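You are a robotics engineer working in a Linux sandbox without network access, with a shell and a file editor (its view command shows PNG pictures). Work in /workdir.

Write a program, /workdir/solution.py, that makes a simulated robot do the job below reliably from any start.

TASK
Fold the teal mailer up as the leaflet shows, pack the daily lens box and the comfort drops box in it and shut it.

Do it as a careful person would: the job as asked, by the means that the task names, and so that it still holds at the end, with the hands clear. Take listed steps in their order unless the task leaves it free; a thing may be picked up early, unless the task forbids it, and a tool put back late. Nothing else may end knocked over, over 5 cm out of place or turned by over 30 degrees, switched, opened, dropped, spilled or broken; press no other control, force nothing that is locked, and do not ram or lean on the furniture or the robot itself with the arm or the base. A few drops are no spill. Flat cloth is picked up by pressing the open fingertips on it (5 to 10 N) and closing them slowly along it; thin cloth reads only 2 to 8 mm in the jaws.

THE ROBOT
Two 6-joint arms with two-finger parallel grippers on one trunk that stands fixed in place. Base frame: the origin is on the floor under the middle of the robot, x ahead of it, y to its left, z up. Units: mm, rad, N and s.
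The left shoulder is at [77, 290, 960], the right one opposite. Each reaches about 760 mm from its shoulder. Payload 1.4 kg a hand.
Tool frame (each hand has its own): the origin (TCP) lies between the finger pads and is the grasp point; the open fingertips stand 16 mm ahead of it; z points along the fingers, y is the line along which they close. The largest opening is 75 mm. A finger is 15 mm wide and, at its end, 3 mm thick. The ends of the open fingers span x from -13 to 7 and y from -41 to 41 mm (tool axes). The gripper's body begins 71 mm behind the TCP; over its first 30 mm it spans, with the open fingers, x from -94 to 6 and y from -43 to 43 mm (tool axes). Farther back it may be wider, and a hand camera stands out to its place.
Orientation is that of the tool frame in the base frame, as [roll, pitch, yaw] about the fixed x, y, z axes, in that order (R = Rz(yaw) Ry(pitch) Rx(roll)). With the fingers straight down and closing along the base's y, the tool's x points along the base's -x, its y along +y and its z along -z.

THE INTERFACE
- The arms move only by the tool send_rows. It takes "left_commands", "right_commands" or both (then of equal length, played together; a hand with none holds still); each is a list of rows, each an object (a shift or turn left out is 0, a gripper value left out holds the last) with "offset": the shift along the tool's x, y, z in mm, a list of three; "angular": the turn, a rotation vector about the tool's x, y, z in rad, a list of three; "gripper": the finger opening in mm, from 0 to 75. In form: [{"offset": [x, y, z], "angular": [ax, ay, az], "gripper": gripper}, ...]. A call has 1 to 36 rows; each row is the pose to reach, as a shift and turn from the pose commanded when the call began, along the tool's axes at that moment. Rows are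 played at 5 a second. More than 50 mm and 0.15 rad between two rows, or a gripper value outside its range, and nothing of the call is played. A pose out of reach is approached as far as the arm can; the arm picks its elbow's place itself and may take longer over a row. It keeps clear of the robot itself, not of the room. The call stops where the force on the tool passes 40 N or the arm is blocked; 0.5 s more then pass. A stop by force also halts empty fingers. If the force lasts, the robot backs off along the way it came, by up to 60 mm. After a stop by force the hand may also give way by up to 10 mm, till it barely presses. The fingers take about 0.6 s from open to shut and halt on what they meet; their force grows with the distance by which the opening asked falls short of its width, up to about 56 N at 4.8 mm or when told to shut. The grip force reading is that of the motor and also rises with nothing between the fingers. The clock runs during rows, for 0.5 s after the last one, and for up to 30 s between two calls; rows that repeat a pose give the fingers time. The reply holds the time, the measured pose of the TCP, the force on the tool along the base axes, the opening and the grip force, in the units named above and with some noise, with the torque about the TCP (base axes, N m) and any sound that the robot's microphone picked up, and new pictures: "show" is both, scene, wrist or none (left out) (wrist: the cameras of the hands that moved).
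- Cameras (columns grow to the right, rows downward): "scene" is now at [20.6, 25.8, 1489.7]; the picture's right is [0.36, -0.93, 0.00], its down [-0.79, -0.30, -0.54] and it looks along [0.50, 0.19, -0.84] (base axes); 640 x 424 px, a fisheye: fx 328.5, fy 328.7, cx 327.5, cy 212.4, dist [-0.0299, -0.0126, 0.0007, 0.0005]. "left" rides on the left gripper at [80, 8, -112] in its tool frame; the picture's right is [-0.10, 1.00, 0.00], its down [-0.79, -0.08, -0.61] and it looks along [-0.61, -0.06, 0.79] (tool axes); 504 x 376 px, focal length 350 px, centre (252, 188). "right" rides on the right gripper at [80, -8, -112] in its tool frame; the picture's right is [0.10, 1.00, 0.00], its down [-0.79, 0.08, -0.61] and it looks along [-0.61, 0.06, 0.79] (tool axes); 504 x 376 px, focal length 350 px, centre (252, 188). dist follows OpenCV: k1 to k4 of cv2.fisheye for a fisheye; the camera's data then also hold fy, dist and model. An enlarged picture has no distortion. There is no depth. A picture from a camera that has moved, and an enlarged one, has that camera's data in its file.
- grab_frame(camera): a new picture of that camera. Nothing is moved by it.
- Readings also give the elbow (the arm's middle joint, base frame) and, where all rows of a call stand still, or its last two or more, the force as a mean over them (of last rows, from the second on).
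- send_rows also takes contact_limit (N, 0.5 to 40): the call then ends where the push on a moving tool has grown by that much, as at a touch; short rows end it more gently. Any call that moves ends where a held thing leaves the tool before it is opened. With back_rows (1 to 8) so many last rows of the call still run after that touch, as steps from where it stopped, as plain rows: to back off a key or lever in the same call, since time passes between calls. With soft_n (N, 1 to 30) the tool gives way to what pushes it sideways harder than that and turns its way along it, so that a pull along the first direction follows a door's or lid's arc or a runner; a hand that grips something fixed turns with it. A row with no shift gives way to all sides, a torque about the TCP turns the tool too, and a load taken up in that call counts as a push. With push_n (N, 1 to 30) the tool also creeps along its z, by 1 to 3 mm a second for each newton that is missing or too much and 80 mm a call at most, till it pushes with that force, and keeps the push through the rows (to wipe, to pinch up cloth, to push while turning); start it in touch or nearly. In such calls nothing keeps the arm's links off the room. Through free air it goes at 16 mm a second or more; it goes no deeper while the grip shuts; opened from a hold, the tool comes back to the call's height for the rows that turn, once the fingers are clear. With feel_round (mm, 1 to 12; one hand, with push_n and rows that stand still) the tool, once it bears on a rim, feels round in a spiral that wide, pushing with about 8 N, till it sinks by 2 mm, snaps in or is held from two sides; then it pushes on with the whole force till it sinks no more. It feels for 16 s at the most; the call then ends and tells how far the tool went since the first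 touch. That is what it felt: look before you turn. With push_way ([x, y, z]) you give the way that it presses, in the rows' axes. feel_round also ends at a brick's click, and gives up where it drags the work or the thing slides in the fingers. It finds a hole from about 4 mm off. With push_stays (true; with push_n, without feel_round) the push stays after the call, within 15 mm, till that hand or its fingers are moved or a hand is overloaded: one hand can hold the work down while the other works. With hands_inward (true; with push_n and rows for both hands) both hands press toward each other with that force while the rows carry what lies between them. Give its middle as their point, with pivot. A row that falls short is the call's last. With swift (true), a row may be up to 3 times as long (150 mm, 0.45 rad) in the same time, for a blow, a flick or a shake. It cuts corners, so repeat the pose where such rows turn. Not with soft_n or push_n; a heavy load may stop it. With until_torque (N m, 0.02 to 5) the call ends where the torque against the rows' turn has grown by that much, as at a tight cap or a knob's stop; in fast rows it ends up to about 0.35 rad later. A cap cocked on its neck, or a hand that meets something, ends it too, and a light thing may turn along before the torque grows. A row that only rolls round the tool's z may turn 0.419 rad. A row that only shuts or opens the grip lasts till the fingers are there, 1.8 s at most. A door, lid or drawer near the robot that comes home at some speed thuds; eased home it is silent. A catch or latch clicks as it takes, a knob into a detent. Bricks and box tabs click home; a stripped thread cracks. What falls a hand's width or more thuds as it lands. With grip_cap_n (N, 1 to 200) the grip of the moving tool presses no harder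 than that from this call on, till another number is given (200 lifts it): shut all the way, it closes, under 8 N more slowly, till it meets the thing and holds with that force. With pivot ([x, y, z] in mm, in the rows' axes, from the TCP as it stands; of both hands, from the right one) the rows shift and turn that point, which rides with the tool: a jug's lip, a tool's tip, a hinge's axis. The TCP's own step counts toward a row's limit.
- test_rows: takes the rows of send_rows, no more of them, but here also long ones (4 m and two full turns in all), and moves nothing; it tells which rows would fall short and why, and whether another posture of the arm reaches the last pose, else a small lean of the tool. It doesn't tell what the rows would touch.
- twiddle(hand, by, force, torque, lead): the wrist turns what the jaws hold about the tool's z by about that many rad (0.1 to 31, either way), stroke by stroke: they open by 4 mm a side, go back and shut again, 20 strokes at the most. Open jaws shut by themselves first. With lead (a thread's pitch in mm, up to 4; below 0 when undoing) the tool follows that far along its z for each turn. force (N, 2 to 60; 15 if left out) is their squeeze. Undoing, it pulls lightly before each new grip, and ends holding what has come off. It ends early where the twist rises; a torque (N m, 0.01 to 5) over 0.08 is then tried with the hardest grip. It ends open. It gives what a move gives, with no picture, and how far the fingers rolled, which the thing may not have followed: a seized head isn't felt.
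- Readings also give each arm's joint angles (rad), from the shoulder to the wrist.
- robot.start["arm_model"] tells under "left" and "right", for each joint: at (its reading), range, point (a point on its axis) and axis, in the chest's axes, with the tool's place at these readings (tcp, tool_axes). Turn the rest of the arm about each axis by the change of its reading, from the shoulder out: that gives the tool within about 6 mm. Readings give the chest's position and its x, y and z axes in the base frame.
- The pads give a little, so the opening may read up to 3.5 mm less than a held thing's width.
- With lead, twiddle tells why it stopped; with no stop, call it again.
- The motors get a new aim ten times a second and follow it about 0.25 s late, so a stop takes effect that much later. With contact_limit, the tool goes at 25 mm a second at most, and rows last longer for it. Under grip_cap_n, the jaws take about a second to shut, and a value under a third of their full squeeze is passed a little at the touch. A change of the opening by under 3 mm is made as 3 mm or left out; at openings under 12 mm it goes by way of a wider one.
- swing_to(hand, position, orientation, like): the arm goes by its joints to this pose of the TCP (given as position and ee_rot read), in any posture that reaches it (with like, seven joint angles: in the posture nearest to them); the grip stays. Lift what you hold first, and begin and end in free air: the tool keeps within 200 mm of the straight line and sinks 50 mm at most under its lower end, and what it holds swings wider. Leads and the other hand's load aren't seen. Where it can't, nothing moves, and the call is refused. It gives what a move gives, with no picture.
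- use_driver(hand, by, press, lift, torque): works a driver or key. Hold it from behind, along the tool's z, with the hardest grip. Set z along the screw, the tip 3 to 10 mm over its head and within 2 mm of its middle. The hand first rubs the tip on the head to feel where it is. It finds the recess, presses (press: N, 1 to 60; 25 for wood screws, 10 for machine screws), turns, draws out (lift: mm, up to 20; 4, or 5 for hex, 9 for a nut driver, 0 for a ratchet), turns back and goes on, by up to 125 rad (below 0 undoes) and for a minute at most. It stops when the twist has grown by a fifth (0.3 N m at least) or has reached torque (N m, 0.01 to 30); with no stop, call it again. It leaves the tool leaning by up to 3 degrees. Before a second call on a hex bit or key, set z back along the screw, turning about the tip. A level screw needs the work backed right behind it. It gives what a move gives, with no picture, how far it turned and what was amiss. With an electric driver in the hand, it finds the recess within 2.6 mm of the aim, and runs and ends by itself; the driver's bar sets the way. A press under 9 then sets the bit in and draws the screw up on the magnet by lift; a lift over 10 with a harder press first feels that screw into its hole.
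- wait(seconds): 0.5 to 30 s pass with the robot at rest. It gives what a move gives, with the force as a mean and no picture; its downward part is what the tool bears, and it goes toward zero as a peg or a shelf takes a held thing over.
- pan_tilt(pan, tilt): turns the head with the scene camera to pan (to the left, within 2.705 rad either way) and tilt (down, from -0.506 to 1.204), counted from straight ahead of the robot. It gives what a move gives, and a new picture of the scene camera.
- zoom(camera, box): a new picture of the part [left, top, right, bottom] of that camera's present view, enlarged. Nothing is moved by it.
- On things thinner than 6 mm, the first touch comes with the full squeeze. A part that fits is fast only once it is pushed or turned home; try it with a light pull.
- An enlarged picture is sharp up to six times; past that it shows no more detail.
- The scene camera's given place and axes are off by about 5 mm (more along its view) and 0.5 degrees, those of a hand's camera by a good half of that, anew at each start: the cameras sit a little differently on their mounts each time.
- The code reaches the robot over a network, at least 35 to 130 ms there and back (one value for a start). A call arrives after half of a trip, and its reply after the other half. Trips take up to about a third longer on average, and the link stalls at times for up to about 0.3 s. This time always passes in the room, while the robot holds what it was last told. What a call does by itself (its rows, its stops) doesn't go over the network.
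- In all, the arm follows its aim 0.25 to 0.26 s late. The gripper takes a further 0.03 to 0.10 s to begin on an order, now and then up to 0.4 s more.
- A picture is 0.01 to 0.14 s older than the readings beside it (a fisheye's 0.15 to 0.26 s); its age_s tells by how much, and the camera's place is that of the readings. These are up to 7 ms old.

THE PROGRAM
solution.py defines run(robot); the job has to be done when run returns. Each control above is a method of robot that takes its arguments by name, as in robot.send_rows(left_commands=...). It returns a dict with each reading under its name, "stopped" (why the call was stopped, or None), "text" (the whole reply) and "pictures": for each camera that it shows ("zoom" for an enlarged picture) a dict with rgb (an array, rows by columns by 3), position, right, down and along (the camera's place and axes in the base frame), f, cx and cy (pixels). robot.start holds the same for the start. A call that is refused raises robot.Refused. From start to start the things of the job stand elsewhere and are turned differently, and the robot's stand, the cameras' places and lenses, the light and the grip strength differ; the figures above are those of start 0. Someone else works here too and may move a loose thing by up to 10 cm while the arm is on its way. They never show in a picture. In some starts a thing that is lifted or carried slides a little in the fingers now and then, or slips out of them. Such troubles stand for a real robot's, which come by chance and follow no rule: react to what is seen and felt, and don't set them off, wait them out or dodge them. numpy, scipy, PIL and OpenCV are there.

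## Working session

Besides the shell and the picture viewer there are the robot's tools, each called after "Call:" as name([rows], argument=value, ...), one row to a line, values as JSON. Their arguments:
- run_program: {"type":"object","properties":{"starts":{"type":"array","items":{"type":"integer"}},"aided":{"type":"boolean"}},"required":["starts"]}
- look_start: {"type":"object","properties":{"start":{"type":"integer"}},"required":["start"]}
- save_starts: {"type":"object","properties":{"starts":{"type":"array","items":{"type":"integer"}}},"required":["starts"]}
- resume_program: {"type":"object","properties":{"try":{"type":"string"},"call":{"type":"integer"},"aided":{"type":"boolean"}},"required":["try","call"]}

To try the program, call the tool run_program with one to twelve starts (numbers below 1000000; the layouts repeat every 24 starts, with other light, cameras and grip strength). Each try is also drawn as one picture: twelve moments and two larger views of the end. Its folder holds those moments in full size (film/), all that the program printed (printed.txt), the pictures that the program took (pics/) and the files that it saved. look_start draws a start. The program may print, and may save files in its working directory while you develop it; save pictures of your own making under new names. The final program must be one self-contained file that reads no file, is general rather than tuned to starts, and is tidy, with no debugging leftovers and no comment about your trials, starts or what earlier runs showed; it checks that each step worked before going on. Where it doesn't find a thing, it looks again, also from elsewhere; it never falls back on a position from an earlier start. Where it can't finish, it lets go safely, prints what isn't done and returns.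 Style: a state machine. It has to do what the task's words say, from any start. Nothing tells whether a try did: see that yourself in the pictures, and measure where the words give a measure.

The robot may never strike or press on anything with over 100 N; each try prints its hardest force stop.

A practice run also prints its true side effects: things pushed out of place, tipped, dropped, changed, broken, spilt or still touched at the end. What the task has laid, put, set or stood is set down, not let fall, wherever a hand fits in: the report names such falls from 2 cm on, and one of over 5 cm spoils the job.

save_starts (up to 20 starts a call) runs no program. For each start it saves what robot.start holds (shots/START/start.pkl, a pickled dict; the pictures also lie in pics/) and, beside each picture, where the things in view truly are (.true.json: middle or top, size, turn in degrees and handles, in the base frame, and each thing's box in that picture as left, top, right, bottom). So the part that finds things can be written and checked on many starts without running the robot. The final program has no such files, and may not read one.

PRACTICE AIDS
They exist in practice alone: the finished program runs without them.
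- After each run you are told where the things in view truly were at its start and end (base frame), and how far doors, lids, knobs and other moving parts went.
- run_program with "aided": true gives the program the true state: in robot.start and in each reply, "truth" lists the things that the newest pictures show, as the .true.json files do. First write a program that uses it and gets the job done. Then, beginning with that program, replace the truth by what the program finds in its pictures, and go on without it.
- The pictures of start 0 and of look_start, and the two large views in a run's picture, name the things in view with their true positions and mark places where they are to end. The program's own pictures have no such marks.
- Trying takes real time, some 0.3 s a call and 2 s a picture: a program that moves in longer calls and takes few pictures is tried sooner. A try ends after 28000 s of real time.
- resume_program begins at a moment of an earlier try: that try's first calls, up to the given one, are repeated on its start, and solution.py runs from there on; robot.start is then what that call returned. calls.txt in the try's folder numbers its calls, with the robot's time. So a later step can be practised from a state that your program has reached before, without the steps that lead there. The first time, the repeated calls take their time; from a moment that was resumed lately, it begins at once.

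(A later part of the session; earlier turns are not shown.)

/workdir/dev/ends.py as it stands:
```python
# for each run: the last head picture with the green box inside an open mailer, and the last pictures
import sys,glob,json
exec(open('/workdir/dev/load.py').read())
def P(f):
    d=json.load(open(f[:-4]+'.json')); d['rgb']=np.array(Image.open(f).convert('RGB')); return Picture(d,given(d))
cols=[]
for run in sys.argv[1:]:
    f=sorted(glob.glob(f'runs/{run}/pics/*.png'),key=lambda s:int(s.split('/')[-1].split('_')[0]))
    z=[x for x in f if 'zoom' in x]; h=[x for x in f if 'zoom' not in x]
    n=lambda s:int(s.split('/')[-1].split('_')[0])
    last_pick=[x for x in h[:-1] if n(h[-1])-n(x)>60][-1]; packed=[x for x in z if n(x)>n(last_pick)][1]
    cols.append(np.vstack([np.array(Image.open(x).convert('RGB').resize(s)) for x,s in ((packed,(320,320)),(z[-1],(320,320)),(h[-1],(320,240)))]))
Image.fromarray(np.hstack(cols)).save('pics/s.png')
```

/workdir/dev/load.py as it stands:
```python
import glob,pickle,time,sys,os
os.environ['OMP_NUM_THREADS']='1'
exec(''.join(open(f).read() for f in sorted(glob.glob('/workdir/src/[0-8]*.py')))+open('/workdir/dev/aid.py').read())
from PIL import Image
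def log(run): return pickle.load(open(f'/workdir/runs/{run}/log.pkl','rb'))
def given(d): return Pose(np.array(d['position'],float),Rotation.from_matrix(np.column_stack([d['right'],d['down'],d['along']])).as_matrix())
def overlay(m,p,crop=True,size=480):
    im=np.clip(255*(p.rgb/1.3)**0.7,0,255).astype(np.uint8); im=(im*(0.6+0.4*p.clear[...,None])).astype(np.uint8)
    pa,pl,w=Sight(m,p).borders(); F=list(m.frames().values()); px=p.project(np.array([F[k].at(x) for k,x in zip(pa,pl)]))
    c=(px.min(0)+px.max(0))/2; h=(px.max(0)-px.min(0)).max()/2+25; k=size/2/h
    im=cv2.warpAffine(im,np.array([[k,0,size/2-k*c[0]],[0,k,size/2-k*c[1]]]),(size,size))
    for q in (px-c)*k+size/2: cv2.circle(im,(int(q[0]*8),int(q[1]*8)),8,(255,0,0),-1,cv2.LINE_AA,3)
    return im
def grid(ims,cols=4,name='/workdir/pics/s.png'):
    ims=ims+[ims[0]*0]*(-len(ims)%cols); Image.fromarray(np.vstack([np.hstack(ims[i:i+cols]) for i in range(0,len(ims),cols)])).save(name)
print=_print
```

Call:
run_program(starts=[24,27,30,33])

```text
start 24: the program ran to its end; ended at 1216 s after 1341 calls; force stops 0; side effects: none; picture: runs/086_start24/film.png
truly, at the start (base frame, mm): teal mailer middle [461.0, -58.0, 741.0], turned -86.0 degrees; daily lens box middle [450.0, 282.0, 750.0], turned 140.0 degrees; teal mailer inside top [465.0, -57.0, 743.0], turned -86.0 degrees; comfort drops box middle [468.0, -362.0, 749.0], turned -164.0 degrees; teal mailer right front ear middle [384.0, -172.0, 741.0], turned to -0.0 degrees (shut 90.0, open 0.0); teal mailer front wall middle [376.0, -63.0, 741.0], turned to 0.0 degrees (shut 90.0, open 0.0); teal mailer right outer wall middle [469.0, -177.0, 741.0], turned to -0.0 degrees (shut 90.0, open 0.0); teal mailer right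 wall top middle [471.0, -212.0, 741.0], turned to 0.0 degrees (shut 90.0, open 0.0); teal mailer right inner wall middle [473.0, -246.0, 741.0], turned to 0.0 degrees (shut 90.0, open 0.0); teal mailer right back ear middle [552.0, -161.0, 741.0], turned to 0.0 degrees (shut 90.0, open 0.0); teal mailer left front ear middle [370.0, 45.0, 741.0], turned to -0.0 degrees (shut 90.0, open 0.0); teal mailer back wall middle [546.0, -52.0, 741.0], turned to -0.0 degrees (shut 90.0, open 0.0); teal mailer left outer wall middle [453.0, 62.0, 741.0], turned to -0.0 degrees (shut 90.0, open 0.0); teal mailer left wall top middle [450.0, 97.0, 741.0], turned to 0.0 degrees (shut 90.0, open 0.0); teal mailer left inner wall middle [448.0, 131.0, 741.0], turned to 0.0 degrees (shut 90.0, open 0.0); teal mailer right lid wing middle [637.0, -147.0, 741.0], turned to 0.0 degrees (shut 90.0, open 0.0)
truly, at the end (base frame, mm): teal mailer middle [384.0, -59.0, 741.0], turned -94.0 degrees; teal mailer right wall top middle [378.0, -144.0, 805.0], turned to 83.1 degrees (shut 90.0, open 0.0); teal mailer right front ear middle [348.0, -142.0, 772.0], turned to 89.5 degrees (shut 90.0, open 0.0); teal mailer right outer wall middle [378.0, -148.0, 773.0], turned to 89.6 degrees (shut 90.0, open 0.0); teal mailer right inner wall middle [378.0, -140.0, 774.0], turned to 96.2 degrees (shut 90.0, open 0.0); teal mailer right lid wing middle [380.0, -136.0, 779.0], turned to 89.1 degrees (shut 90.0, open 0.0); mailing box middle [617.0, -518.0, 770.0], turned 155.0 degrees; orange t-shirt middle [652.0, 387.0, 768.0], its own corners (two of the hem, then the upper outer ends) [[589.0, 405.0, 742.0], [618.0, 318.0, 742.0], [648.0, 291.0, 741.0], [608.0, 469.0, 741.0]], the middle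 of its top edge [752.0, 366.0, 742.0], 20% lying open; teal mailer lid middle [384.0, -59.0, 802.0], turned to 91.5 degrees (shut 90.0, open 0.0); teal mailer front wall middle [330.0, -56.0, 773.0], turned to 89.4 degrees (shut 90.0, open 0.0); teal mailer tuck flap middle [333.0, -56.0, 772.0], turned to 88.1 degrees (shut 90.0, open 0.0)
truly, parts that move: teal mailer right front ear turns from 90 (shut) to 0 (open) degrees: -0 at the start, -13.2 to 155.8 on the way, 89.5 at the end; teal mailer front wall turns from 90 (shut) to 0 (open) degrees: 0 at the start, -3.5 to 141.3 on the way, 89.4 at the end; teal mailer right outer wall turns from 90 (shut) to 0 (open) degrees: -0 at the start, -0 to 90.4 on the way, 89.6 at the end; teal mailer right wall top turns from 90 (shut) to 0 (open) degrees: 0 at the start, -0.2 to 99.2 on the way, 83.1 at the end; teal mailer right inner wall turns from 90 (shut) to 0 (open) degrees: 0 at the start, 0 to 109 on the way, 96.2 at the end; teal mailer right back ear turns from 90 (shut) to 0 (open) degrees: 0 at the start, -5.3 to 149.2 on the way, 89.5 at the end; teal mailer left front ear turns from 90 (shut) to 0 (open) degrees: -0 at the start, -13.2 to 154.1 on the way, 89.5 at the end; teal mailer back wall turns from 90 (shut) to 0 (open) degrees: -0 at the start, -0.6 to 102.4 on the way, 91 at the end
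Step: survey the table
Step: lay the daily lens box aside
Step: lay the comfort drops box aside
Step: raise the back wall
Step: raise the front wall
Step: fold the front wall up
Step: fold the back wall up
Step: fold the left ears in
Step: fold the right ears in
Step: roll the left side wall in
Step: roll the right side wall in
Step: bend the lid back
Step: pack the daily lens box
Step: bring the mailer within reach
Step: pack the comfort drops box
Step: bend the left wing in
Step: bend the right wing in
Step: bend the tuck
Step: shut the lid
Done: the mailer is folded, packed and shut.

start 27: the program ran to its end; ended at 1264 s after 1377 calls; force stops 0; side effects: none; picture: runs/086_start27/film.png
truly, at the start (base frame, mm): teal mailer middle [421.0, -84.0, 741.0], turned -86.0 degrees; daily lens box middle [383.0, 257.0, 750.0], turned -1.0 degrees; teal mailer inside top [425.0, -84.0, 743.0], turned -86.0 degrees; comfort drops box middle [427.0, -413.0, 749.0], turned 107.0 degrees; teal mailer left front ear middle [330.0, 19.0, 741.0], turned to -0.0 degrees (shut 90.0, open 0.0); teal mailer left wall top middle [411.0, 70.0, 741.0], turned to 0.0 degrees (shut 90.0, open 0.0); teal mailer left inner wall middle [409.0, 104.0, 741.0], turned to 0.0 degrees (shut 90.0, open 0.0); teal mailer left outer wall middle [413.0, 35.0, 741.0], turned to -0.0 degrees (shut 90.0, open 0.0); teal mailer front wall middle [336.0, -90.0, 741.0], turned to 0.0 degrees (shut 90.0, open 0.0); teal mailer left back ear middle [498.0, 30.0, 741.0], turned to 0.0 degrees (shut 90.0, open 0.0); teal mailer back wall middle [507.0, -79.0, 741.0], turned to -0.0 degrees (shut 90.0, open 0.0); teal mailer right front ear middle [344.0, -198.0, 741.0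], turned to -0.0 degrees (shut 90.0, open 0.0); teal mailer right inner wall middle [434.0, -273.0, 741.0], turned to 0.0 degrees (shut 90.0, open 0.0); mailing box middle [631.0, -524.0, 770.0], turned -49.0 degrees; teal mailer left lid wing middle [584.0, 27.0, 741.0], turned to 0.0 degrees (shut 90.0, open 0.0); teal mailer right outer wall middle [429.0, -204.0, 741.0], turned to -0.0 degrees (shut 90.0, open 0.0)
truly, at the end (base frame, mm): teal mailer middle [413.0, -41.0, 741.0], turned -93.0 degrees; orange t-shirt middle [602.0, 387.0, 768.0], its own corners (two of the hem, then the upper outer ends) [[539.0, 405.0, 742.0], [568.0, 318.0, 742.0], [598.0, 291.0, 741.0], [558.0, 469.0, 741.0]], the middle of its top edge [702.0, 366.0, 742.0], 20% lying open; teal mailer right wall top middle [408.0, -126.0, 805.0], turned to 80.7 degrees (shut 90.0, open 0.0); teal mailer right front ear middle [378.0, -125.0, 772.0], turned to 89.5 degrees (shut 90.0, open 0.0); teal mailer right outer wall middle [408.0, -130.0, 773.0], turned to 89.6 degrees (shut 90.0, open 0.0); teal mailer right inner wall middle [409.0, -123.0, 775.0], turned to 98.5 degrees (shut 90.0, open 0.0); mailing box middle [631.0, -524.0, 770.0], turned -49.0 degrees; teal mailer right lid wing middle [410.0, -119.0, 779.0], turned to 89.1 degrees (shut 90.0, open 0.0); teal mailer left wall top middle [418.0, 44.0, 805.0], turned to 81.4 degrees (shut 90.0, open 0.0)
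truly, parts that move: teal mailer left front ear turns from 90 (shut) to 0 (open) degrees: -0 at the start, -27.9 to 153.4 on the way, 89.5 at the end; teal mailer left wall top turns from 90 (shut) to 0 (open) degrees: 0 at the start, 0 to 98.1 on the way, 81.4 at the end; teal mailer left inner wall turns from 90 (shut) to 0 (open) degrees: 0 at the start, 0 to 111.4 on the way, 97.9 at the end; teal mailer left outer wall turns from 90 (shut) to 0 (open) degrees: -0 at the start, -0.1 to 90.9 on the way, 89.6 at the end; teal mailer front wall turns from 90 (shut) to 0 (open) degrees: 0 at the start, -3.8 to 146.9 on the way, 89.4 at the end; teal mailer left back ear turns from 90 (shut) to 0 (open) degrees: 0 at the start, -1.1 to 154.3 on the way, 89.5 at the end; teal mailer back wall turns from 90 (shut) to 0 (open) degrees: -0 at the start, -0.7 to 105.7 on the way, 91 at the end; teal mailer right front ear turns from 90 (shut) to 0 (open) degrees: -0 at the start, -27.9 to 154.2 on the way, 89.5 at the end
Step: survey the table
Step: lay the daily lens box aside
Trouble: the daily lens box is not where it was
Step: lay the comfort drops box aside
Step: raise the back wall
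Step: bring the mailer within reach
Step: raise the front wall
Step: fold the front wall up
Step: fold the back wall up
Step: fold the left ears in
Step: fold the right ears in
Step: roll the left side wall in
Step: bring the mailer within reach
Step: roll the right side wall in
Step: bend the lid back
Step: pack the daily lens box
Step: pack the comfort drops box
Step: bend the left wing in
Step: bring the mailer within reach
Step: bend the right wing in
Step: bend the tuck
Step: shut the lid
Done: the mailer is folded, packed and shut.

start 30: the program ran to its end; ended at 1167 s after 1303 calls; force stops 0; side effects: none; picture: runs/086_start30/film.png
truly, at the start (base frame, mm): teal mailer middle [476.0, 39.0, 741.0], turned -75.0 degrees; daily lens box middle [433.0, 411.0, 750.0], turned 13.0 degrees; teal mailer inside top [480.0, 40.0, 743.0], turned -75.0 degrees; comfort drops box middle [473.0, -291.0, 749.0], turned -51.0 degrees; teal mailer left front ear middle [366.0, 122.0, 741.0], turned to -0.0 degrees (shut 90.0, open 0.0); teal mailer left inner wall middle [426.0, 222.0, 741.0], turned to 0.0 degrees (shut 90.0, open 0.0); teal mailer left wall top middle [435.0, 188.0, 741.0], turned to 0.0 degrees (shut 90.0, open 0.0); teal mailer left outer wall middle [444.0, 155.0, 741.0], turned to -0.0 degrees (shut 90.0, open 0.0); teal mailer front wall middle [393.0, 17.0, 741.0], turned to 0.0 degrees (shut 90.0, open 0.0); teal mailer left back ear middle [529.0, 166.0, 741.0], turned to 0.0 degrees (shut 90.0, open 0.0); teal mailer back wall middle [558.0, 61.0, 741.0], turned to -0.0 degrees (shut 90.0, open 0.0); teal mailer left lid wing middle [613.0, 180.0, 741.0], turned to 0.0 degrees (shut 90.0, open 0.0); teal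 mailer right front ear middle [423.0, -88.0, 741.0], turned to -0.0 degrees (shut 90.0, open 0.0); teal mailer right outer wall middle [507.0, -77.0, 741.0], turned to -0.0 degrees (shut 90.0, open 0.0); teal mailer lid middle [639.0, 83.0, 741.0], turned to -0.0 degrees (shut 90.0, open 0.0); teal mailer right back ear middle [585.0, -44.0, 741.0], turned to 0.0 degrees (shut 90.0, open 0.0)
truly, at the end (base frame, mm): teal mailer middle [400.0, 41.0, 741.0], turned -85.0 degrees; daily lens box middle [406.0, 46.0, 753.0], turned -84.0 degrees; teal mailer left wall top middle [391.0, 126.0, 805.0], turned to 81.4 degrees (shut 90.0, open 0.0); teal mailer left front ear middle [361.0, 123.0, 772.0], turned to 89.5 degrees (shut 90.0, open 0.0); teal mailer left outer wall middle [391.0, 130.0, 773.0], turned to 89.6 degrees (shut 90.0, open 0.0); teal mailer left inner wall middle [392.0, 123.0, 775.0], turned to 97.8 degrees (shut 90.0, open 0.0); teal mailer left lid wing middle [393.0, 119.0, 779.0], turned to 89.1 degrees (shut 90.0, open 0.0); orange t-shirt middle [652.0, 487.0, 768.0], its own corners (two of the hem, then the upper outer ends) [[589.0, 505.0, 742.0], [617.0, 418.0, 742.0], [648.0, 391.0, 741.0], [608.0, 570.0, 741.0]], the middle of its top edge [751.0, 466.0, 742.0], 20% lying open
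truly, parts that move: teal mailer left front ear turns from 90 (shut) to 0 (open) degrees: -0 at the start, -26.2 to 156.1 on the way, 89.5 at the end; teal mailer left inner wall turns from 90 (shut) to 0 (open) degrees: 0 at the start, 0 to 105.2 on the way, 97.8 at the end; teal mailer left wall top turns from 90 (shut) to 0 (open) degrees: 0 at the start, 0 to 98.2 on the way, 81.4 at the end; teal mailer left outer wall turns from 90 (shut) to 0 (open) degrees: -0 at the start, -0 to 90.5 on the way, 89.6 at the end; teal mailer front wall turns from 90 (shut) to 0 (open) degrees: 0 at the start, -3.4 to 145.8 on the way, 89.4 at the end; teal mailer left back ear turns from 90 (shut) to 0 (open) degrees: 0 at the start, -1.2 to 152.2 on the way, 89.5 at the end; teal mailer back wall turns from 90 (shut) to 0 (open) degrees: -0 at the start, -0.5 to 103.3 on the way, 91 at the end; teal mailer left lid wing turns from 90 (shut) to 0 (open) degrees: 0 at the start, 0 to 140.2 on the way, 89.1 at the end
Step: survey the table
Step: lay the comfort drops box aside
Step: raise the back wall
Step: raise the front wall
Step: fold the front wall up
Step: fold the back wall up
Step: fold the left ears in
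Step: fold the right ears in
Step: roll the left side wall in
Step: roll the right side wall in
Step: bend the lid back
Step: pack the daily lens box
Step: pack the comfort drops box
Step: bend the left wing in
Step: bring the mailer within reach
Step: bend the right wing in
Step: bend the tuck
Step: shut the lid
Done: the mailer is folded, packed and shut.

start 33: the program ran to its end; ended at 1228 s after 1413 calls; force stops 0; side effects: none; picture: runs/086_start33/film.png
truly, at the start (base frame, mm): teal mailer middle [433.0, 83.0, 741.0], turned -88.0 degrees; daily lens box middle [435.0, 349.0, 750.0], turned 10.0 degrees; teal mailer inside top [437.0, 83.0, 743.0], turned -88.0 degrees; comfort drops box middle [412.0, -283.0, 749.0], turned -123.0 degrees; teal mailer left front ear middle [345.0, 188.0, 741.0], turned to -0.0 degrees (shut 90.0, open 0.0); teal mailer right front ear middle [353.0, -29.0, 741.0], turned to -0.0 degrees (shut 90.0, open 0.0); teal mailer front wall middle [348.0, 80.0, 741.0], turned to 0.0 degrees (shut 90.0, open 0.0); teal mailer left outer wall middle [428.0, 203.0, 741.0], turned to -0.0 degrees (shut 90.0, open 0.0); teal mailer left wall top middle [427.0, 237.0, 741.0], turned to 0.0 degrees (shut 90.0, open 0.0); teal mailer right wall top middle [438.0, -72.0, 741.0], turned to 0.0 degrees (shut 90.0, open 0.0); teal mailer right outer wall middle [437.0, -37.0, 741.0], turned to -0.0 degrees (shut 90.0, open 0.0); teal mailer right inner wall middle [440.0, -106.0, 741.0], turned to 0.0 degrees (shut 90.0, open 0.0); teal mailer left inner wall middle [426.0, 272.0, 741.0], turned to 0.0 degrees (shut 90.0, open 0.0); teal mailer left back ear middle [513.0, 194.0, 741.0], turned to 0.0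 degrees (shut 90.0, open 0.0); teal mailer back wall middle [518.0, 86.0, 741.0], turned to -0.0 degrees (shut 90.0, open 0.0); teal mailer right back ear middle [521.0, -23.0, 741.0], turned to 0.0 degrees (shut 90.0, open 0.0)
truly, at the end (base frame, mm): teal mailer middle [364.0, 56.0, 741.0], turned -86.0 degrees; daily lens box middle [369.0, 64.0, 753.0], turned -87.0 degrees; teal mailer left wall top middle [357.0, 141.0, 805.0], turned to 80.7 degrees (shut 90.0, open 0.0); teal mailer left front ear middle [327.0, 139.0, 772.0], turned to 89.5 degrees (shut 90.0, open 0.0); teal mailer left outer wall middle [357.0, 145.0, 773.0], turned to 89.6 degrees (shut 90.0, open 0.0); teal mailer left inner wall middle [357.0, 137.0, 775.0], turned to 98.5 degrees (shut 90.0, open 0.0); teal mailer left lid wing middle [359.0, 134.0, 779.0], turned to 89.1 degrees (shut 90.0, open 0.0); orange t-shirt middle [602.0, 487.0, 768.0], its own corners (two of the hem, then the upper outer ends) [[539.0, 505.0, 742.0], [567.0, 418.0, 742.0], [598.0, 391.0, 741.0], [558.0, 569.0, 741.0]], the middle of its top edge [701.0, 466.0, 742.0], 20% lying open; mailing box middle [596.0, -371.0, 770.0], turned -45.0 degrees; teal mailer lid middle [364.0, 56.0, 802.0], turned to 91.4 degrees (shut 90.0, open 0.0); teal mailer front wall middle [309.0, 52.0, 773.0], turned to 89.3 degrees (shut 90.0, open 0.0); teal mailer tuck flap middle [312.0, 53.0, 772.0], turned to 88.1 degrees (shut 90.0, open 0.0)
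truly, parts that move: teal mailer left front ear turns from 90 (shut) to 0 (open) degrees: -0 at the start, -25.9 to 155.7 on the way, 89.5 at the end; teal mailer right front ear turns from 90 (shut) to 0 (open) degrees: -0 at the start, -25.9 to 153.6 on the way, 89.5 at the end; teal mailer front wall turns from 90 (shut) to 0 (open) degrees: 0 at the start, -3.7 to 145.9 on the way, 89.3 at the end; teal mailer left outer wall turns from 90 (shut) to 0 (open) degrees: -0 at the start, -0.3 to 90.4 on the way, 89.6 at the end; teal mailer left wall top turns from 90 (shut) to 0 (open) degrees: 0 at the start, 0 to 98.7 on the way, 80.7 at the end; teal mailer right wall top turns from 90 (shut) to 0 (open) degrees: 0 at the start, -0.2 to 99.6 on the way, 83.3 at the end; teal mailer right outer wall turns from 90 (shut) to 0 (open) degrees: -0 at the start, -0 to 90.4 on the way, 89.6 at the end; teal mailer right inner wall turns from 90 (shut) to 0 (open) degrees: 0 at the start, 0 to 106.2 on the way, 96 at the end
Step: survey the table
Step: lay the daily lens box aside
Step: lay the comfort drops box aside
Step: raise the back wall
Step: bring the mailer within reach
Step: raise the front wall
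Step: fold the front wall up
Step: fold the back wall up
Step: fold the left ears in
Step: fold the right ears in
Step: roll the left side wall in
Step: roll the right side wall in
Step: bend the lid back
Step: pack the daily lens box
Step: pack the comfort drops box
Trouble: the comfort drops box is not where it was
Step: pack the comfort drops box
Step: bend the left wing in
Step: bend the right wing in
Step: bring the mailer within reach
Step: bend the tuck
Step: shut the lid
Done: the mailer is folded, packed and shut.
```

```bash
cd /workdir && python3 dev/ends.py 086_start24 086_start27 086_start30 086_start33
```

```text
(no output)
```

View /workdir/pics/s.png

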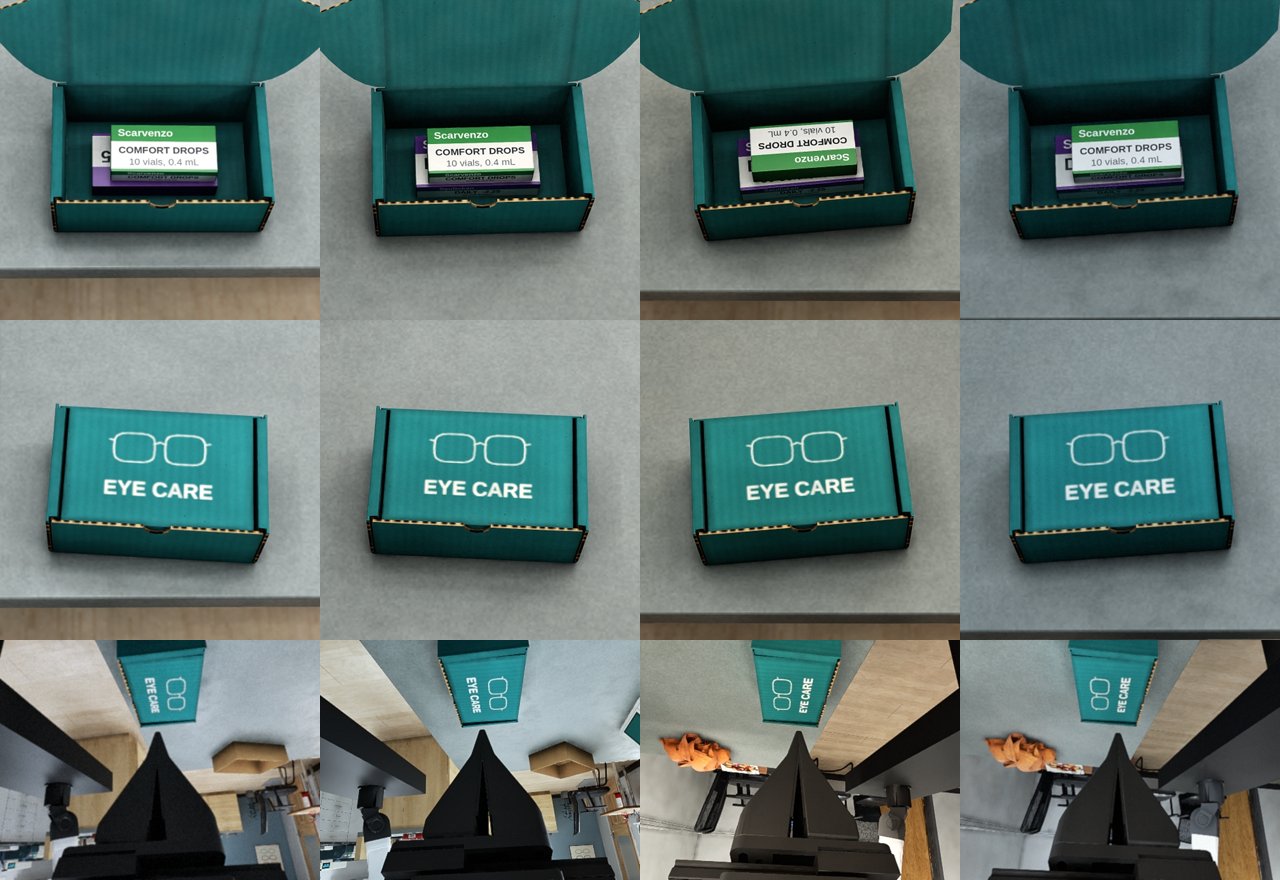

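```bash
cd /workdir
sed -n 1,420p solution.py
```

```text
"""Folds the teal mailer, packs the lens box and the drops box in it and shuts it.

Units are mm, N and s; the angles of creases and of leaning tools are in degrees.
The mailer's own frame has its origin on the table under the middle of its base,
u toward the lid, v to the left and z up.
"""
from collections import Counter, namedtuple
from contextlib import suppress
from functools import partial
from itertools import product as every

import cv2
import numpy as np
from scipy.optimize import least_squares
from scipy.spatial.transform import Rotation

X, Y, Z = np.eye(3)
MIRROR = np.diag([1.0, -1.0, 1.0])
TABLE = 740.0


class Trouble(Exception):
    """A step could not be carried out as planned."""


# ---------------------------------------------------------------- geometry

def unit(v):
    return np.asarray(v, float) / np.linalg.norm(v)


def cross(a, b):
    return np.array([a[1] * b[2] - a[2] * b[1], a[2] * b[0] - a[0] * b[2], a[0] * b[1] - a[1] * b[0]])


def sind(degrees):
    return np.sin(np.radians(degrees))


def cosd(degrees):
    return np.cos(np.radians(degrees))


def rotation(vector):
    return cv2.Rodrigues(np.asarray(vector, float))[0]


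def rotation_vector(matrix):
    return Rotation.from_matrix(matrix).as_rotvec()


def turn(axis, degrees):
    return rotation(np.asarray(axis, float) * np.radians(degrees))


def pointing(fingers, closing):
    """Tool axes with the fingers along one direction, closing as nearly as can be along another."""
    z = unit(fingers)
    y = unit(closing - z * (z @ closing))
    return np.column_stack([cross(y, z), y, z])


def leaning(toward, tilt, camera):
    """Tool axes for fingers that point down, tilted toward one bearing, with the camera at another."""
    return turn([sind(toward), -cosd(toward), 0], tilt) @ turn(Z, camera) @ np.diag([1.0, -1.0, -1.0])


def steps(start, end, step):
    return np.linspace(start, end, int(np.ceil(abs(end - start) / step)) + 1)


def pairs(items):
    return zip(items, items[1:])


def between(start, end, step):
    """Tuples of numbers from start to end, none of which changes by more than a step at a time."""
    return np.linspace(start, end, int(np.abs(np.subtract(end, start)).max() / step) + 2)


class Pose(namedtuple('Pose', 'p R')):
    """A place and its axes."""

    def at(self, *point):
        return self.p + self.R @ np.ravel(point)

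    def map(self, points):
        return self.p + points @ self.R.T

    def local(self, points):
        return (points - self.p) @ self.R

    def then(self, other):
        return Pose(self.at(other.p), self.R @ other.R)

    def inverted(self):
        return Pose(-self.p @ self.R, self.R.T)

    def shifted(self, by):
        return Pose(self.p + by, self.R)

    def toward(self, other, share):
        swing = rotation_vector(self.R.T @ other.R)
        return Pose(self.p + share * (other.p - self.p), self.R @ rotation(share * swing))

    def gap(self, other):
        """Distance in mm and angle in rad to another pose."""
        return np.linalg.norm(other.p - self.p), np.linalg.norm(rotation_vector(self.R.T @ other.R))

    def mirrored(self, side):
        return self if side > 0 else Pose(MIRROR @ self.p, MIRROR @ self.R @ MIRROR)


ORIGIN = Pose(np.zeros(3), np.eye(3))


def flat(x, y, yaw, z=0.0):
    return Pose(np.array([x, y, z]), turn(Z, yaw))


def on_table(x, y, yaw):
    return flat(x, y, yaw, TABLE)


def yaw_of(pose):
    return np.degrees(np.arctan2(pose.R[1, 0], pose.R[0, 0]))


def levelled(pose):
    return on_table(*pose.p[:2], yaw_of(pose))


# ---------------------------------------------------------------- arms

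JOINT_LOW = np.array([-2.583, -1.535, 0.3, -1.535, 0.035, -2.059])
JOINT_HIGH = np.array([3.019, 2.059, 3.054, 1.535, 3.106, 2.059])
JOINT_ROOM = 0.11       # rad that the joints are to keep from their limits
ARM_BASE = np.array([60.0, -300.0, 960.0])
UPPER_ARM, FOREARM, FOREARM_BEND, WRIST_LINK = 264.0, 252.24, 0.2402, 74.0
WRIST_IN_TOOL = np.array([-44.0, 0.0, -166.3])
STIFFNESS = np.array([300.0, 300.0, 300.0, 14.0, 10.0, 10.0])       # N m per rad
FRICTION_LAG = np.array([1.0, 4.5, 2.5, 10.0, 11.0, 10.0]) / 1000   # rad
GEAR_SAG = np.array([0.0, -0.6, -2.0, -8.0, -5.0, 0.0]) / 1000      # rad per N m of weight borne
LINK_WEIGHTS = np.array([6.9, 11.8, 9.5, 3.9, 5.9])
TIP = np.array([1.5, 0.0, 16.0])

# Capsules round the hand (link 0), wrist (1) and forearm (2): link, two ends, radius.
CAPSULES = np.array([
    (0, -5, 0, 5, -70, 0, -58, 8), (0, -5, 28, -85, -80, 28, -85, 17), (0, -5, -28, -85, -80, -28, -85, 17),
    (0, -44, 0, -100, -44, 0, -160, 34), (0, -20, -4, -122, 85, -8, -120, 8), (0, 86, -8, -120, 88, -8, -120, 17),
    (1, 0, 0, 0, -55, 0, 0, 41), (1, -30, 0, -20, 0, 0, -74, 39), (1, 0, -15, -74, 0, 15, -74, 41),
    (2, 0, 0, 0, 0, 0, -200, 43)], float)
FINGER_BALLS = np.array([(1.5, 1, 13, 5), (-2, 2, 2, 8), (-5, 3, -12, 11), (-3, 5, -30, 11), (-24, 5, -30, 12),
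                         (-3, 8, -52, 12), (-28, 8, -52, 13), (-55, 8, -52, 13)], float)


def right_arm(q):
    """Shoulder, elbow, both wrist joints, tool pose and the joints' axes of the right arm."""
    out = np.array([np.cos(q[0]), np.sin(q[0]), 0.0])
    across = cross(Z, out)
    upper, fore, link = (out * np.sin(a) + Z * np.cos(a) for a in (q[1], q[1] + q[2] - FOREARM_BEND, q[1:4].sum()))
    points = ARM_BASE + np.cumsum([20 * out, UPPER_ARM * upper, FOREARM * fore, WRIST_LINK * link], axis=0)
    normal = cross(across, link)
    z = np.cos(q[4]) * across + np.sin(q[4]) * link
    x = np.cos(q[5]) * normal + np.sin(q[5]) * cross(z, normal)
    axes = np.column_stack([x, cross(z, x), z])
    return points, Pose(points[3] - axes @ WRIST_IN_TOOL, axes), np.array([Z, across, across, across, normal, z])


def forward(side, q):
    return right_arm(q)[1].mirrored(-side)


def inverse(side, pose):
    """Joint angles for a tool pose. They lie beyond their limits where it is out of reach."""
    pose = pose.mirrored(-side)
    wrist = pose.at(WRIST_IN_TOOL) - ARM_BASE
    bearing = np.arctan2(wrist[1], wrist[0])
    out = np.array([np.cos(bearing), np.sin(bearing), 0.0])
    across, z = cross(Z, out), pose.R[:, 2]
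    link = unit(z - (z @ across) * across)
    normal = cross(across, link)
    joint = wrist - WRIST_LINK * link - 20 * out
    fold = np.clip((joint @ joint - UPPER_ARM ** 2 - FOREARM ** 2) / (2 * UPPER_ARM * FOREARM), -1, 1)
    shoulder = np.arctan2(joint @ out, joint[2]) - np.arctan2(FOREARM * np.sqrt(1 - fold ** 2), UPPER_ARM + FOREARM * fold)
    elbow = np.arccos(fold) + FOREARM_BEND
    pitch = (np.arctan2(link @ out, link[2]) - shoulder - elbow + np.pi) % (2 * np.pi) - np.pi
    return np.array([bearing, shoulder, elbow, pitch, np.arccos(np.clip(z @ across, -1, 1)),
                     np.arctan2(-pose.R[:, 1] @ normal, pose.R[:, 0] @ normal)])


def joint_torques(q, forces):
    """Torques in N m that right-arm forces [(last joint, point, force), ...] put on the joints."""
    points, _, axes = right_arm(q)
    origins = np.array([ARM_BASE, *points, points[3]])
    torques = np.zeros(6)
    for last, point, force in forces:
        torques[:last] += (np.cross(point - origins, force) * axes).sum(1)[:last] / 1000
    return torques


def sag(q):
    """How far the links hang beyond what the motors read."""
    points, tool, _ = right_arm(q)
    places = [*points, tool.at(-40, 0, -90)]
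    return -GEAR_SAG * joint_torques(q, [(min(i + 1, 5), p, -Z * w) for i, (p, w) in enumerate(zip(places, LINK_WEIGHTS))])


def arm_balls(side, q, grip):
    """Centres and radii of balls that cover fingers, hand, wrist and forearm."""
    points, tool, axes = right_arm(q)
    links = [tool]
    for a, b in ((points[2], points[3]), (points[1], points[2])):
        links.append(Pose(b, pointing(b - a, axes[1])))
    share = np.linspace(0, 1, 6)[:, None]
    centres = [links[int(c[0])].map(c[1:4] * (1 - share) + c[4:7] * share) for c in CAPSULES]
    for finger in (1, -1):
        centres.append(tool.map((FINGER_BALLS[:, :3] + Y * grip / 2) * [1, finger, 1]))
    radii = np.concatenate([np.repeat(CAPSULES[:, 7], 6), FINGER_BALLS[:, 3], FINGER_BALLS[:, 3]])
    return np.vstack(centres) * [1, -side, 1], radii


def tip_corner(axes, way, grip=0.0):
    """The corner of the fingertips that lies farthest along a direction, in tool axes."""
    corners = np.array([(x, y * (grip / 2 + 2.5), 16.0) for x in (-4, 7) for y in (1, -1)])
    return corners[np.argmax(corners @ axes.T @ way)]


def placing(point, axes, tool_point=TIP):
    """The tool pose with these axes that has one of its points at the given place."""
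    return Pose(point - axes @ np.asarray(tool_point, float), axes)


def touching(point, axes, way, grip=0.0):
    """The tool pose whose foremost fingertip corner along a direction is at the given place."""
    return placing(point, axes, tip_corner(axes, way, grip))


# ---------------------------------------------------------------- the mailer

CARD = 3.0
Panel = namedtuple('Panel', 'parent pivot axis outline')


def arc(u, v, radius, start, end):
    return [(u + radius * cosd(a), v + radius * sind(a)) for a in np.linspace(start, end, 6)]


def oblong(u0, u1, v0, v1):
    return [(u0, v0), (u1, v0), (u1, v1), (u0, v1)]


def die_cut():
    """The panels of the flat blank, parents first. A crease's angle grows as its panel folds up."""
    tuck = [(219.5, -72.5), *arc(257.5, -52.5, 20, -90, 0), *arc(257.5, 52.5, 20, 0, 90), (219.5, 72.5)]
    front = [(-54, -85), (-54, 85), (-117, 85), *arc(-117, 0, 11, 90, -90), (-117, -85)]
    ear = np.array([(57.2, 85), (114.8, 85), (112.6, 110), (98.4, 135), (60.5, 135), (57.2, 131)])
    inner = [(-51.3, 158.4), (51.3, 158.4), (47.8, 219.3), (-47.8, 219.3)]
    wing = [(120, 76.5), (214, 76.5), (195.8, 131.1), (162.8, 131.1), (142, 116), (131, 106), (125, 97), (122, 88)]
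    panels = {'base': (None, (0, 0), Z, oblong(-54, 54, -88, 88)),
              'front': ('base', (-54, 0), Y, front),
              'back': ('base', (54, 0), -Y, oblong(54, 117.5, -85, 85)),
              'lid': ('back', (117.5, 0), -Y, oblong(117.5, 219.5, -76.5, 76.5)),
              'tuck': ('lid', (219.5, 0), -Y, tuck)}
    for side in (1, -1):
        for name, parent, v, outline in (('front ear', 'front', 85, ear * [-1, 1]), ('back ear', 'back', 85, ear),
                                         ('outer', 'base', 88, oblong(-55, 55, 88, 151.4)),
                                         ('top', ('outer', side), 151.4, oblong(-51, 51, 151.4, 158.4)),
                                         ('inner', ('top', side), 158.4, inner), ('wing', 'lid', 76.5, wing)):
            panels[name, side] = (parent, (0, side * v), side * X, np.array(outline) * [1, side])
    return {name: Panel(parent, np.array([*pivot, CARD / 2]), axis, np.array(outline, float))
            for name, (parent, pivot, axis, outline) in panels.items()}


PANELS = die_cut()


class Mailer:
    """Where the mailer is and how far each crease is folded."""

    def __init__(self, pose, angles=None):
        self.pose = pose
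        self.angles = {name: 0.0 for name in PANELS if name != 'base'}
        self.angles.update(angles or {})

    def folded(self, angles):
        return Mailer(self.pose, {**self.angles, **angles})

    def nudged(self, change, creases=()):
        """The mailer shifted (mm), turned about its origin (degrees) and with some creases folded further."""
        pose = Pose(self.pose.p + change[:3], rotation(np.radians(change[3:6])) @ self.pose.R)
        return Mailer(pose, {**self.angles, **{name: self.angles[name] + by for name, by in zip(creases, change[6:])}})

    def frames(self):
        """For each panel, the pose that takes places on the flat blank to where they are now."""
        frames = {'base': self.pose}
        for name, angle in self.angles.items():
            panel = PANELS[name]
            axes = turn(panel.axis, angle)
            frames[name] = frames[panel.parent].then(Pose(panel.pivot - axes @ panel.pivot, axes))
        return frames

    def corners(self):
        return np.vstack([frame.map(np.insert(PANELS[name].outline, 2, 0, axis=1)) for name, frame in self.frames().items()])

    def blocks(self):
        """The panels as blocks: the pose of the middle and the half sizes."""
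        blocks = []
        for name, frame in self.frames().items():
            low, high = PANELS[name].outline.min(0), PANELS[name].outline.max(0)
            blocks.append((Pose(frame.at(*(low + high) / 2, CARD / 2), frame.R), [*(high - low) / 2, CARD / 2]))
        return blocks


# ---------------------------------------------------------------- moving the hands

ROW_SHIFT, ROW_TURN, ROWS_A_CALL = 45.0, 0.14, 36
PARKED = placing(np.array([270.0, 460.0, 935.0]), leaning(0, 0, 200))
TRUNK = [(ORIGIN.shifted([40, 0, 830]), [121, 405, 30]), *((ORIGIN.shifted([60, y, 890]), [55, 65, 30]) for y in (300, -300))]

HARDEST_HOLD = 32.0     # a hand that holds the work down eases off above this reading, well short of a stop by force
NO_PUSH = np.zeros(3)

# A place on a hand's way: the tool's true pose, the opening, and the force that the fingertips are to exert there.
Way = namedtuple('Way', 'pose grip push', defaults=(None, NO_PUSH))


class Hand:
    """One arm: what it reads, what it was told, and how far both are from where it truly is."""

    def __init__(self, name, side):
        self.name, self.side = name, side
        self.offsets = np.zeros(6)      # true joint angles less the readings, without the sag
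        self.mount = None               # the pose of the hand's camera in the tool's frame
        self.trim = np.zeros(6)         # what has to be added to the joints' aims where the hand is now
        self.slack = np.zeros(6)        # the way, -1 to 1, in which each joint's friction was last taken up
        self.reading = self.command = self.aim = self.grip = self.width = self.force = None

    def read(self, reply):
        self.reading = Pose(np.array(reply[self.name + '_position'], float),
                            Rotation.from_euler('xyz', reply[self.name + '_ee_rot']).as_matrix())
        self.width = reply[self.name + '_width']
        self.force = np.array(reply[self.name + '_contact_force'], float)

    def joints(self, pose):
        return inverse(self.side, pose)

    def margin(self, pose):
        """How far the joints and their readings are from their limits in a pose."""
        q = self.joints(pose) - [0 * self.offsets, self.offsets]
        return np.minimum(q - JOINT_LOW, JOINT_HIGH - q).min()

    def relieved(self, pose):
        """The pose, swung about the fingertips by as little as keeps the joints well off their limits."""
        if self.margin(pose) >= JOINT_ROOM:
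            return pose
        swung = {angle: placing(pose.at(TIP), turn(Z, angle) @ pose.R) for angle in range(-20, 21)}
        return swung[max(swung, key=lambda angle: min(self.margin(swung[angle]), JOINT_ROOM) - 0.005 * abs(angle))]

    def reaching(self, pose):
        """The relieved pose, which has to be within reach."""
        pose = self.relieved(pose)
        if self.margin(pose) < 0:
            raise Trouble(f'a pose is out of the {self.name} arm\'s reach')
        return pose

    def balls(self, pose, grip):
        return arm_balls(self.side, self.joints(pose), grip)

    def torques(self, q, push):
        """What the joints bear while the fingertips exert a force."""
        return joint_torques(q, [(6, right_arm(q)[1].at(TIP), push * [1, -self.side, 1])])

    def pose(self):
        """Where the tool truly is."""
        q = self.joints(self.reading)
        flex = 0 if self.aim is None else GEAR_SAG * self.torques(q, self.aim.push)
        return forward(self.side, q + self.offsets + sag(q) + flex)

    def gripping(self):
        return self.width > self.grip + 1

    def lag(self):
        """From where the fingertips are to where they should be."""
        return self.aim.pose.at(TIP) - self.pose().at(TIP)

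    def compliance(self):
        """The fingertips' give in mm per N."""
        q = self.joints(self.aim.pose)
        levers = np.array([self.torques(q, way) for way in (X, Y, Z)])
        return 1000 * levers * (1 / STIFFNESS - GEAR_SAG) @ levers.T

    def wanted(self, way):
        """The joint aims that would hold the tool at this place on its way, but for friction."""
        q = self.joints(way.pose)
        return q - self.offsets - sag(q) + self.torques(q, way.push) * (1 / STIFFNESS - GEAR_SAG)

    def order(self, way):
        """The pose to command so that the tool truly comes to this place on its way."""
        wanted = self.wanted(way)
        self.slack = np.clip(self.slack + (wanted - self.wanted(self.aim)) / FRICTION_LAG, -1, 1)
        self.aim = way
        return forward(self.side, wanted + self.trim + self.slack * FRICTION_LAG)

    def forget(self):
        """Take the hand's aim to be where it is, as after a stop."""
        self.aim = None
        self.command, self.aim, self.trim, self.slack = self.reading, Way(self.pose()), np.zeros(6), np.zeros(6)


def given_pose(data):
    """The pose of a camera as its data tell it."""
    axes = Rotation.from_matrix(np.column_stack([data['right'], data['down'], data['along']])).as_matrix()
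    return Pose(np.array(data['position'], float), axes)


def rows_between(a, b, pace):
    distance, angle = a.gap(b)
    return max(1, int(np.ceil(max(distance / pace, angle / ROW_TURN))))
```

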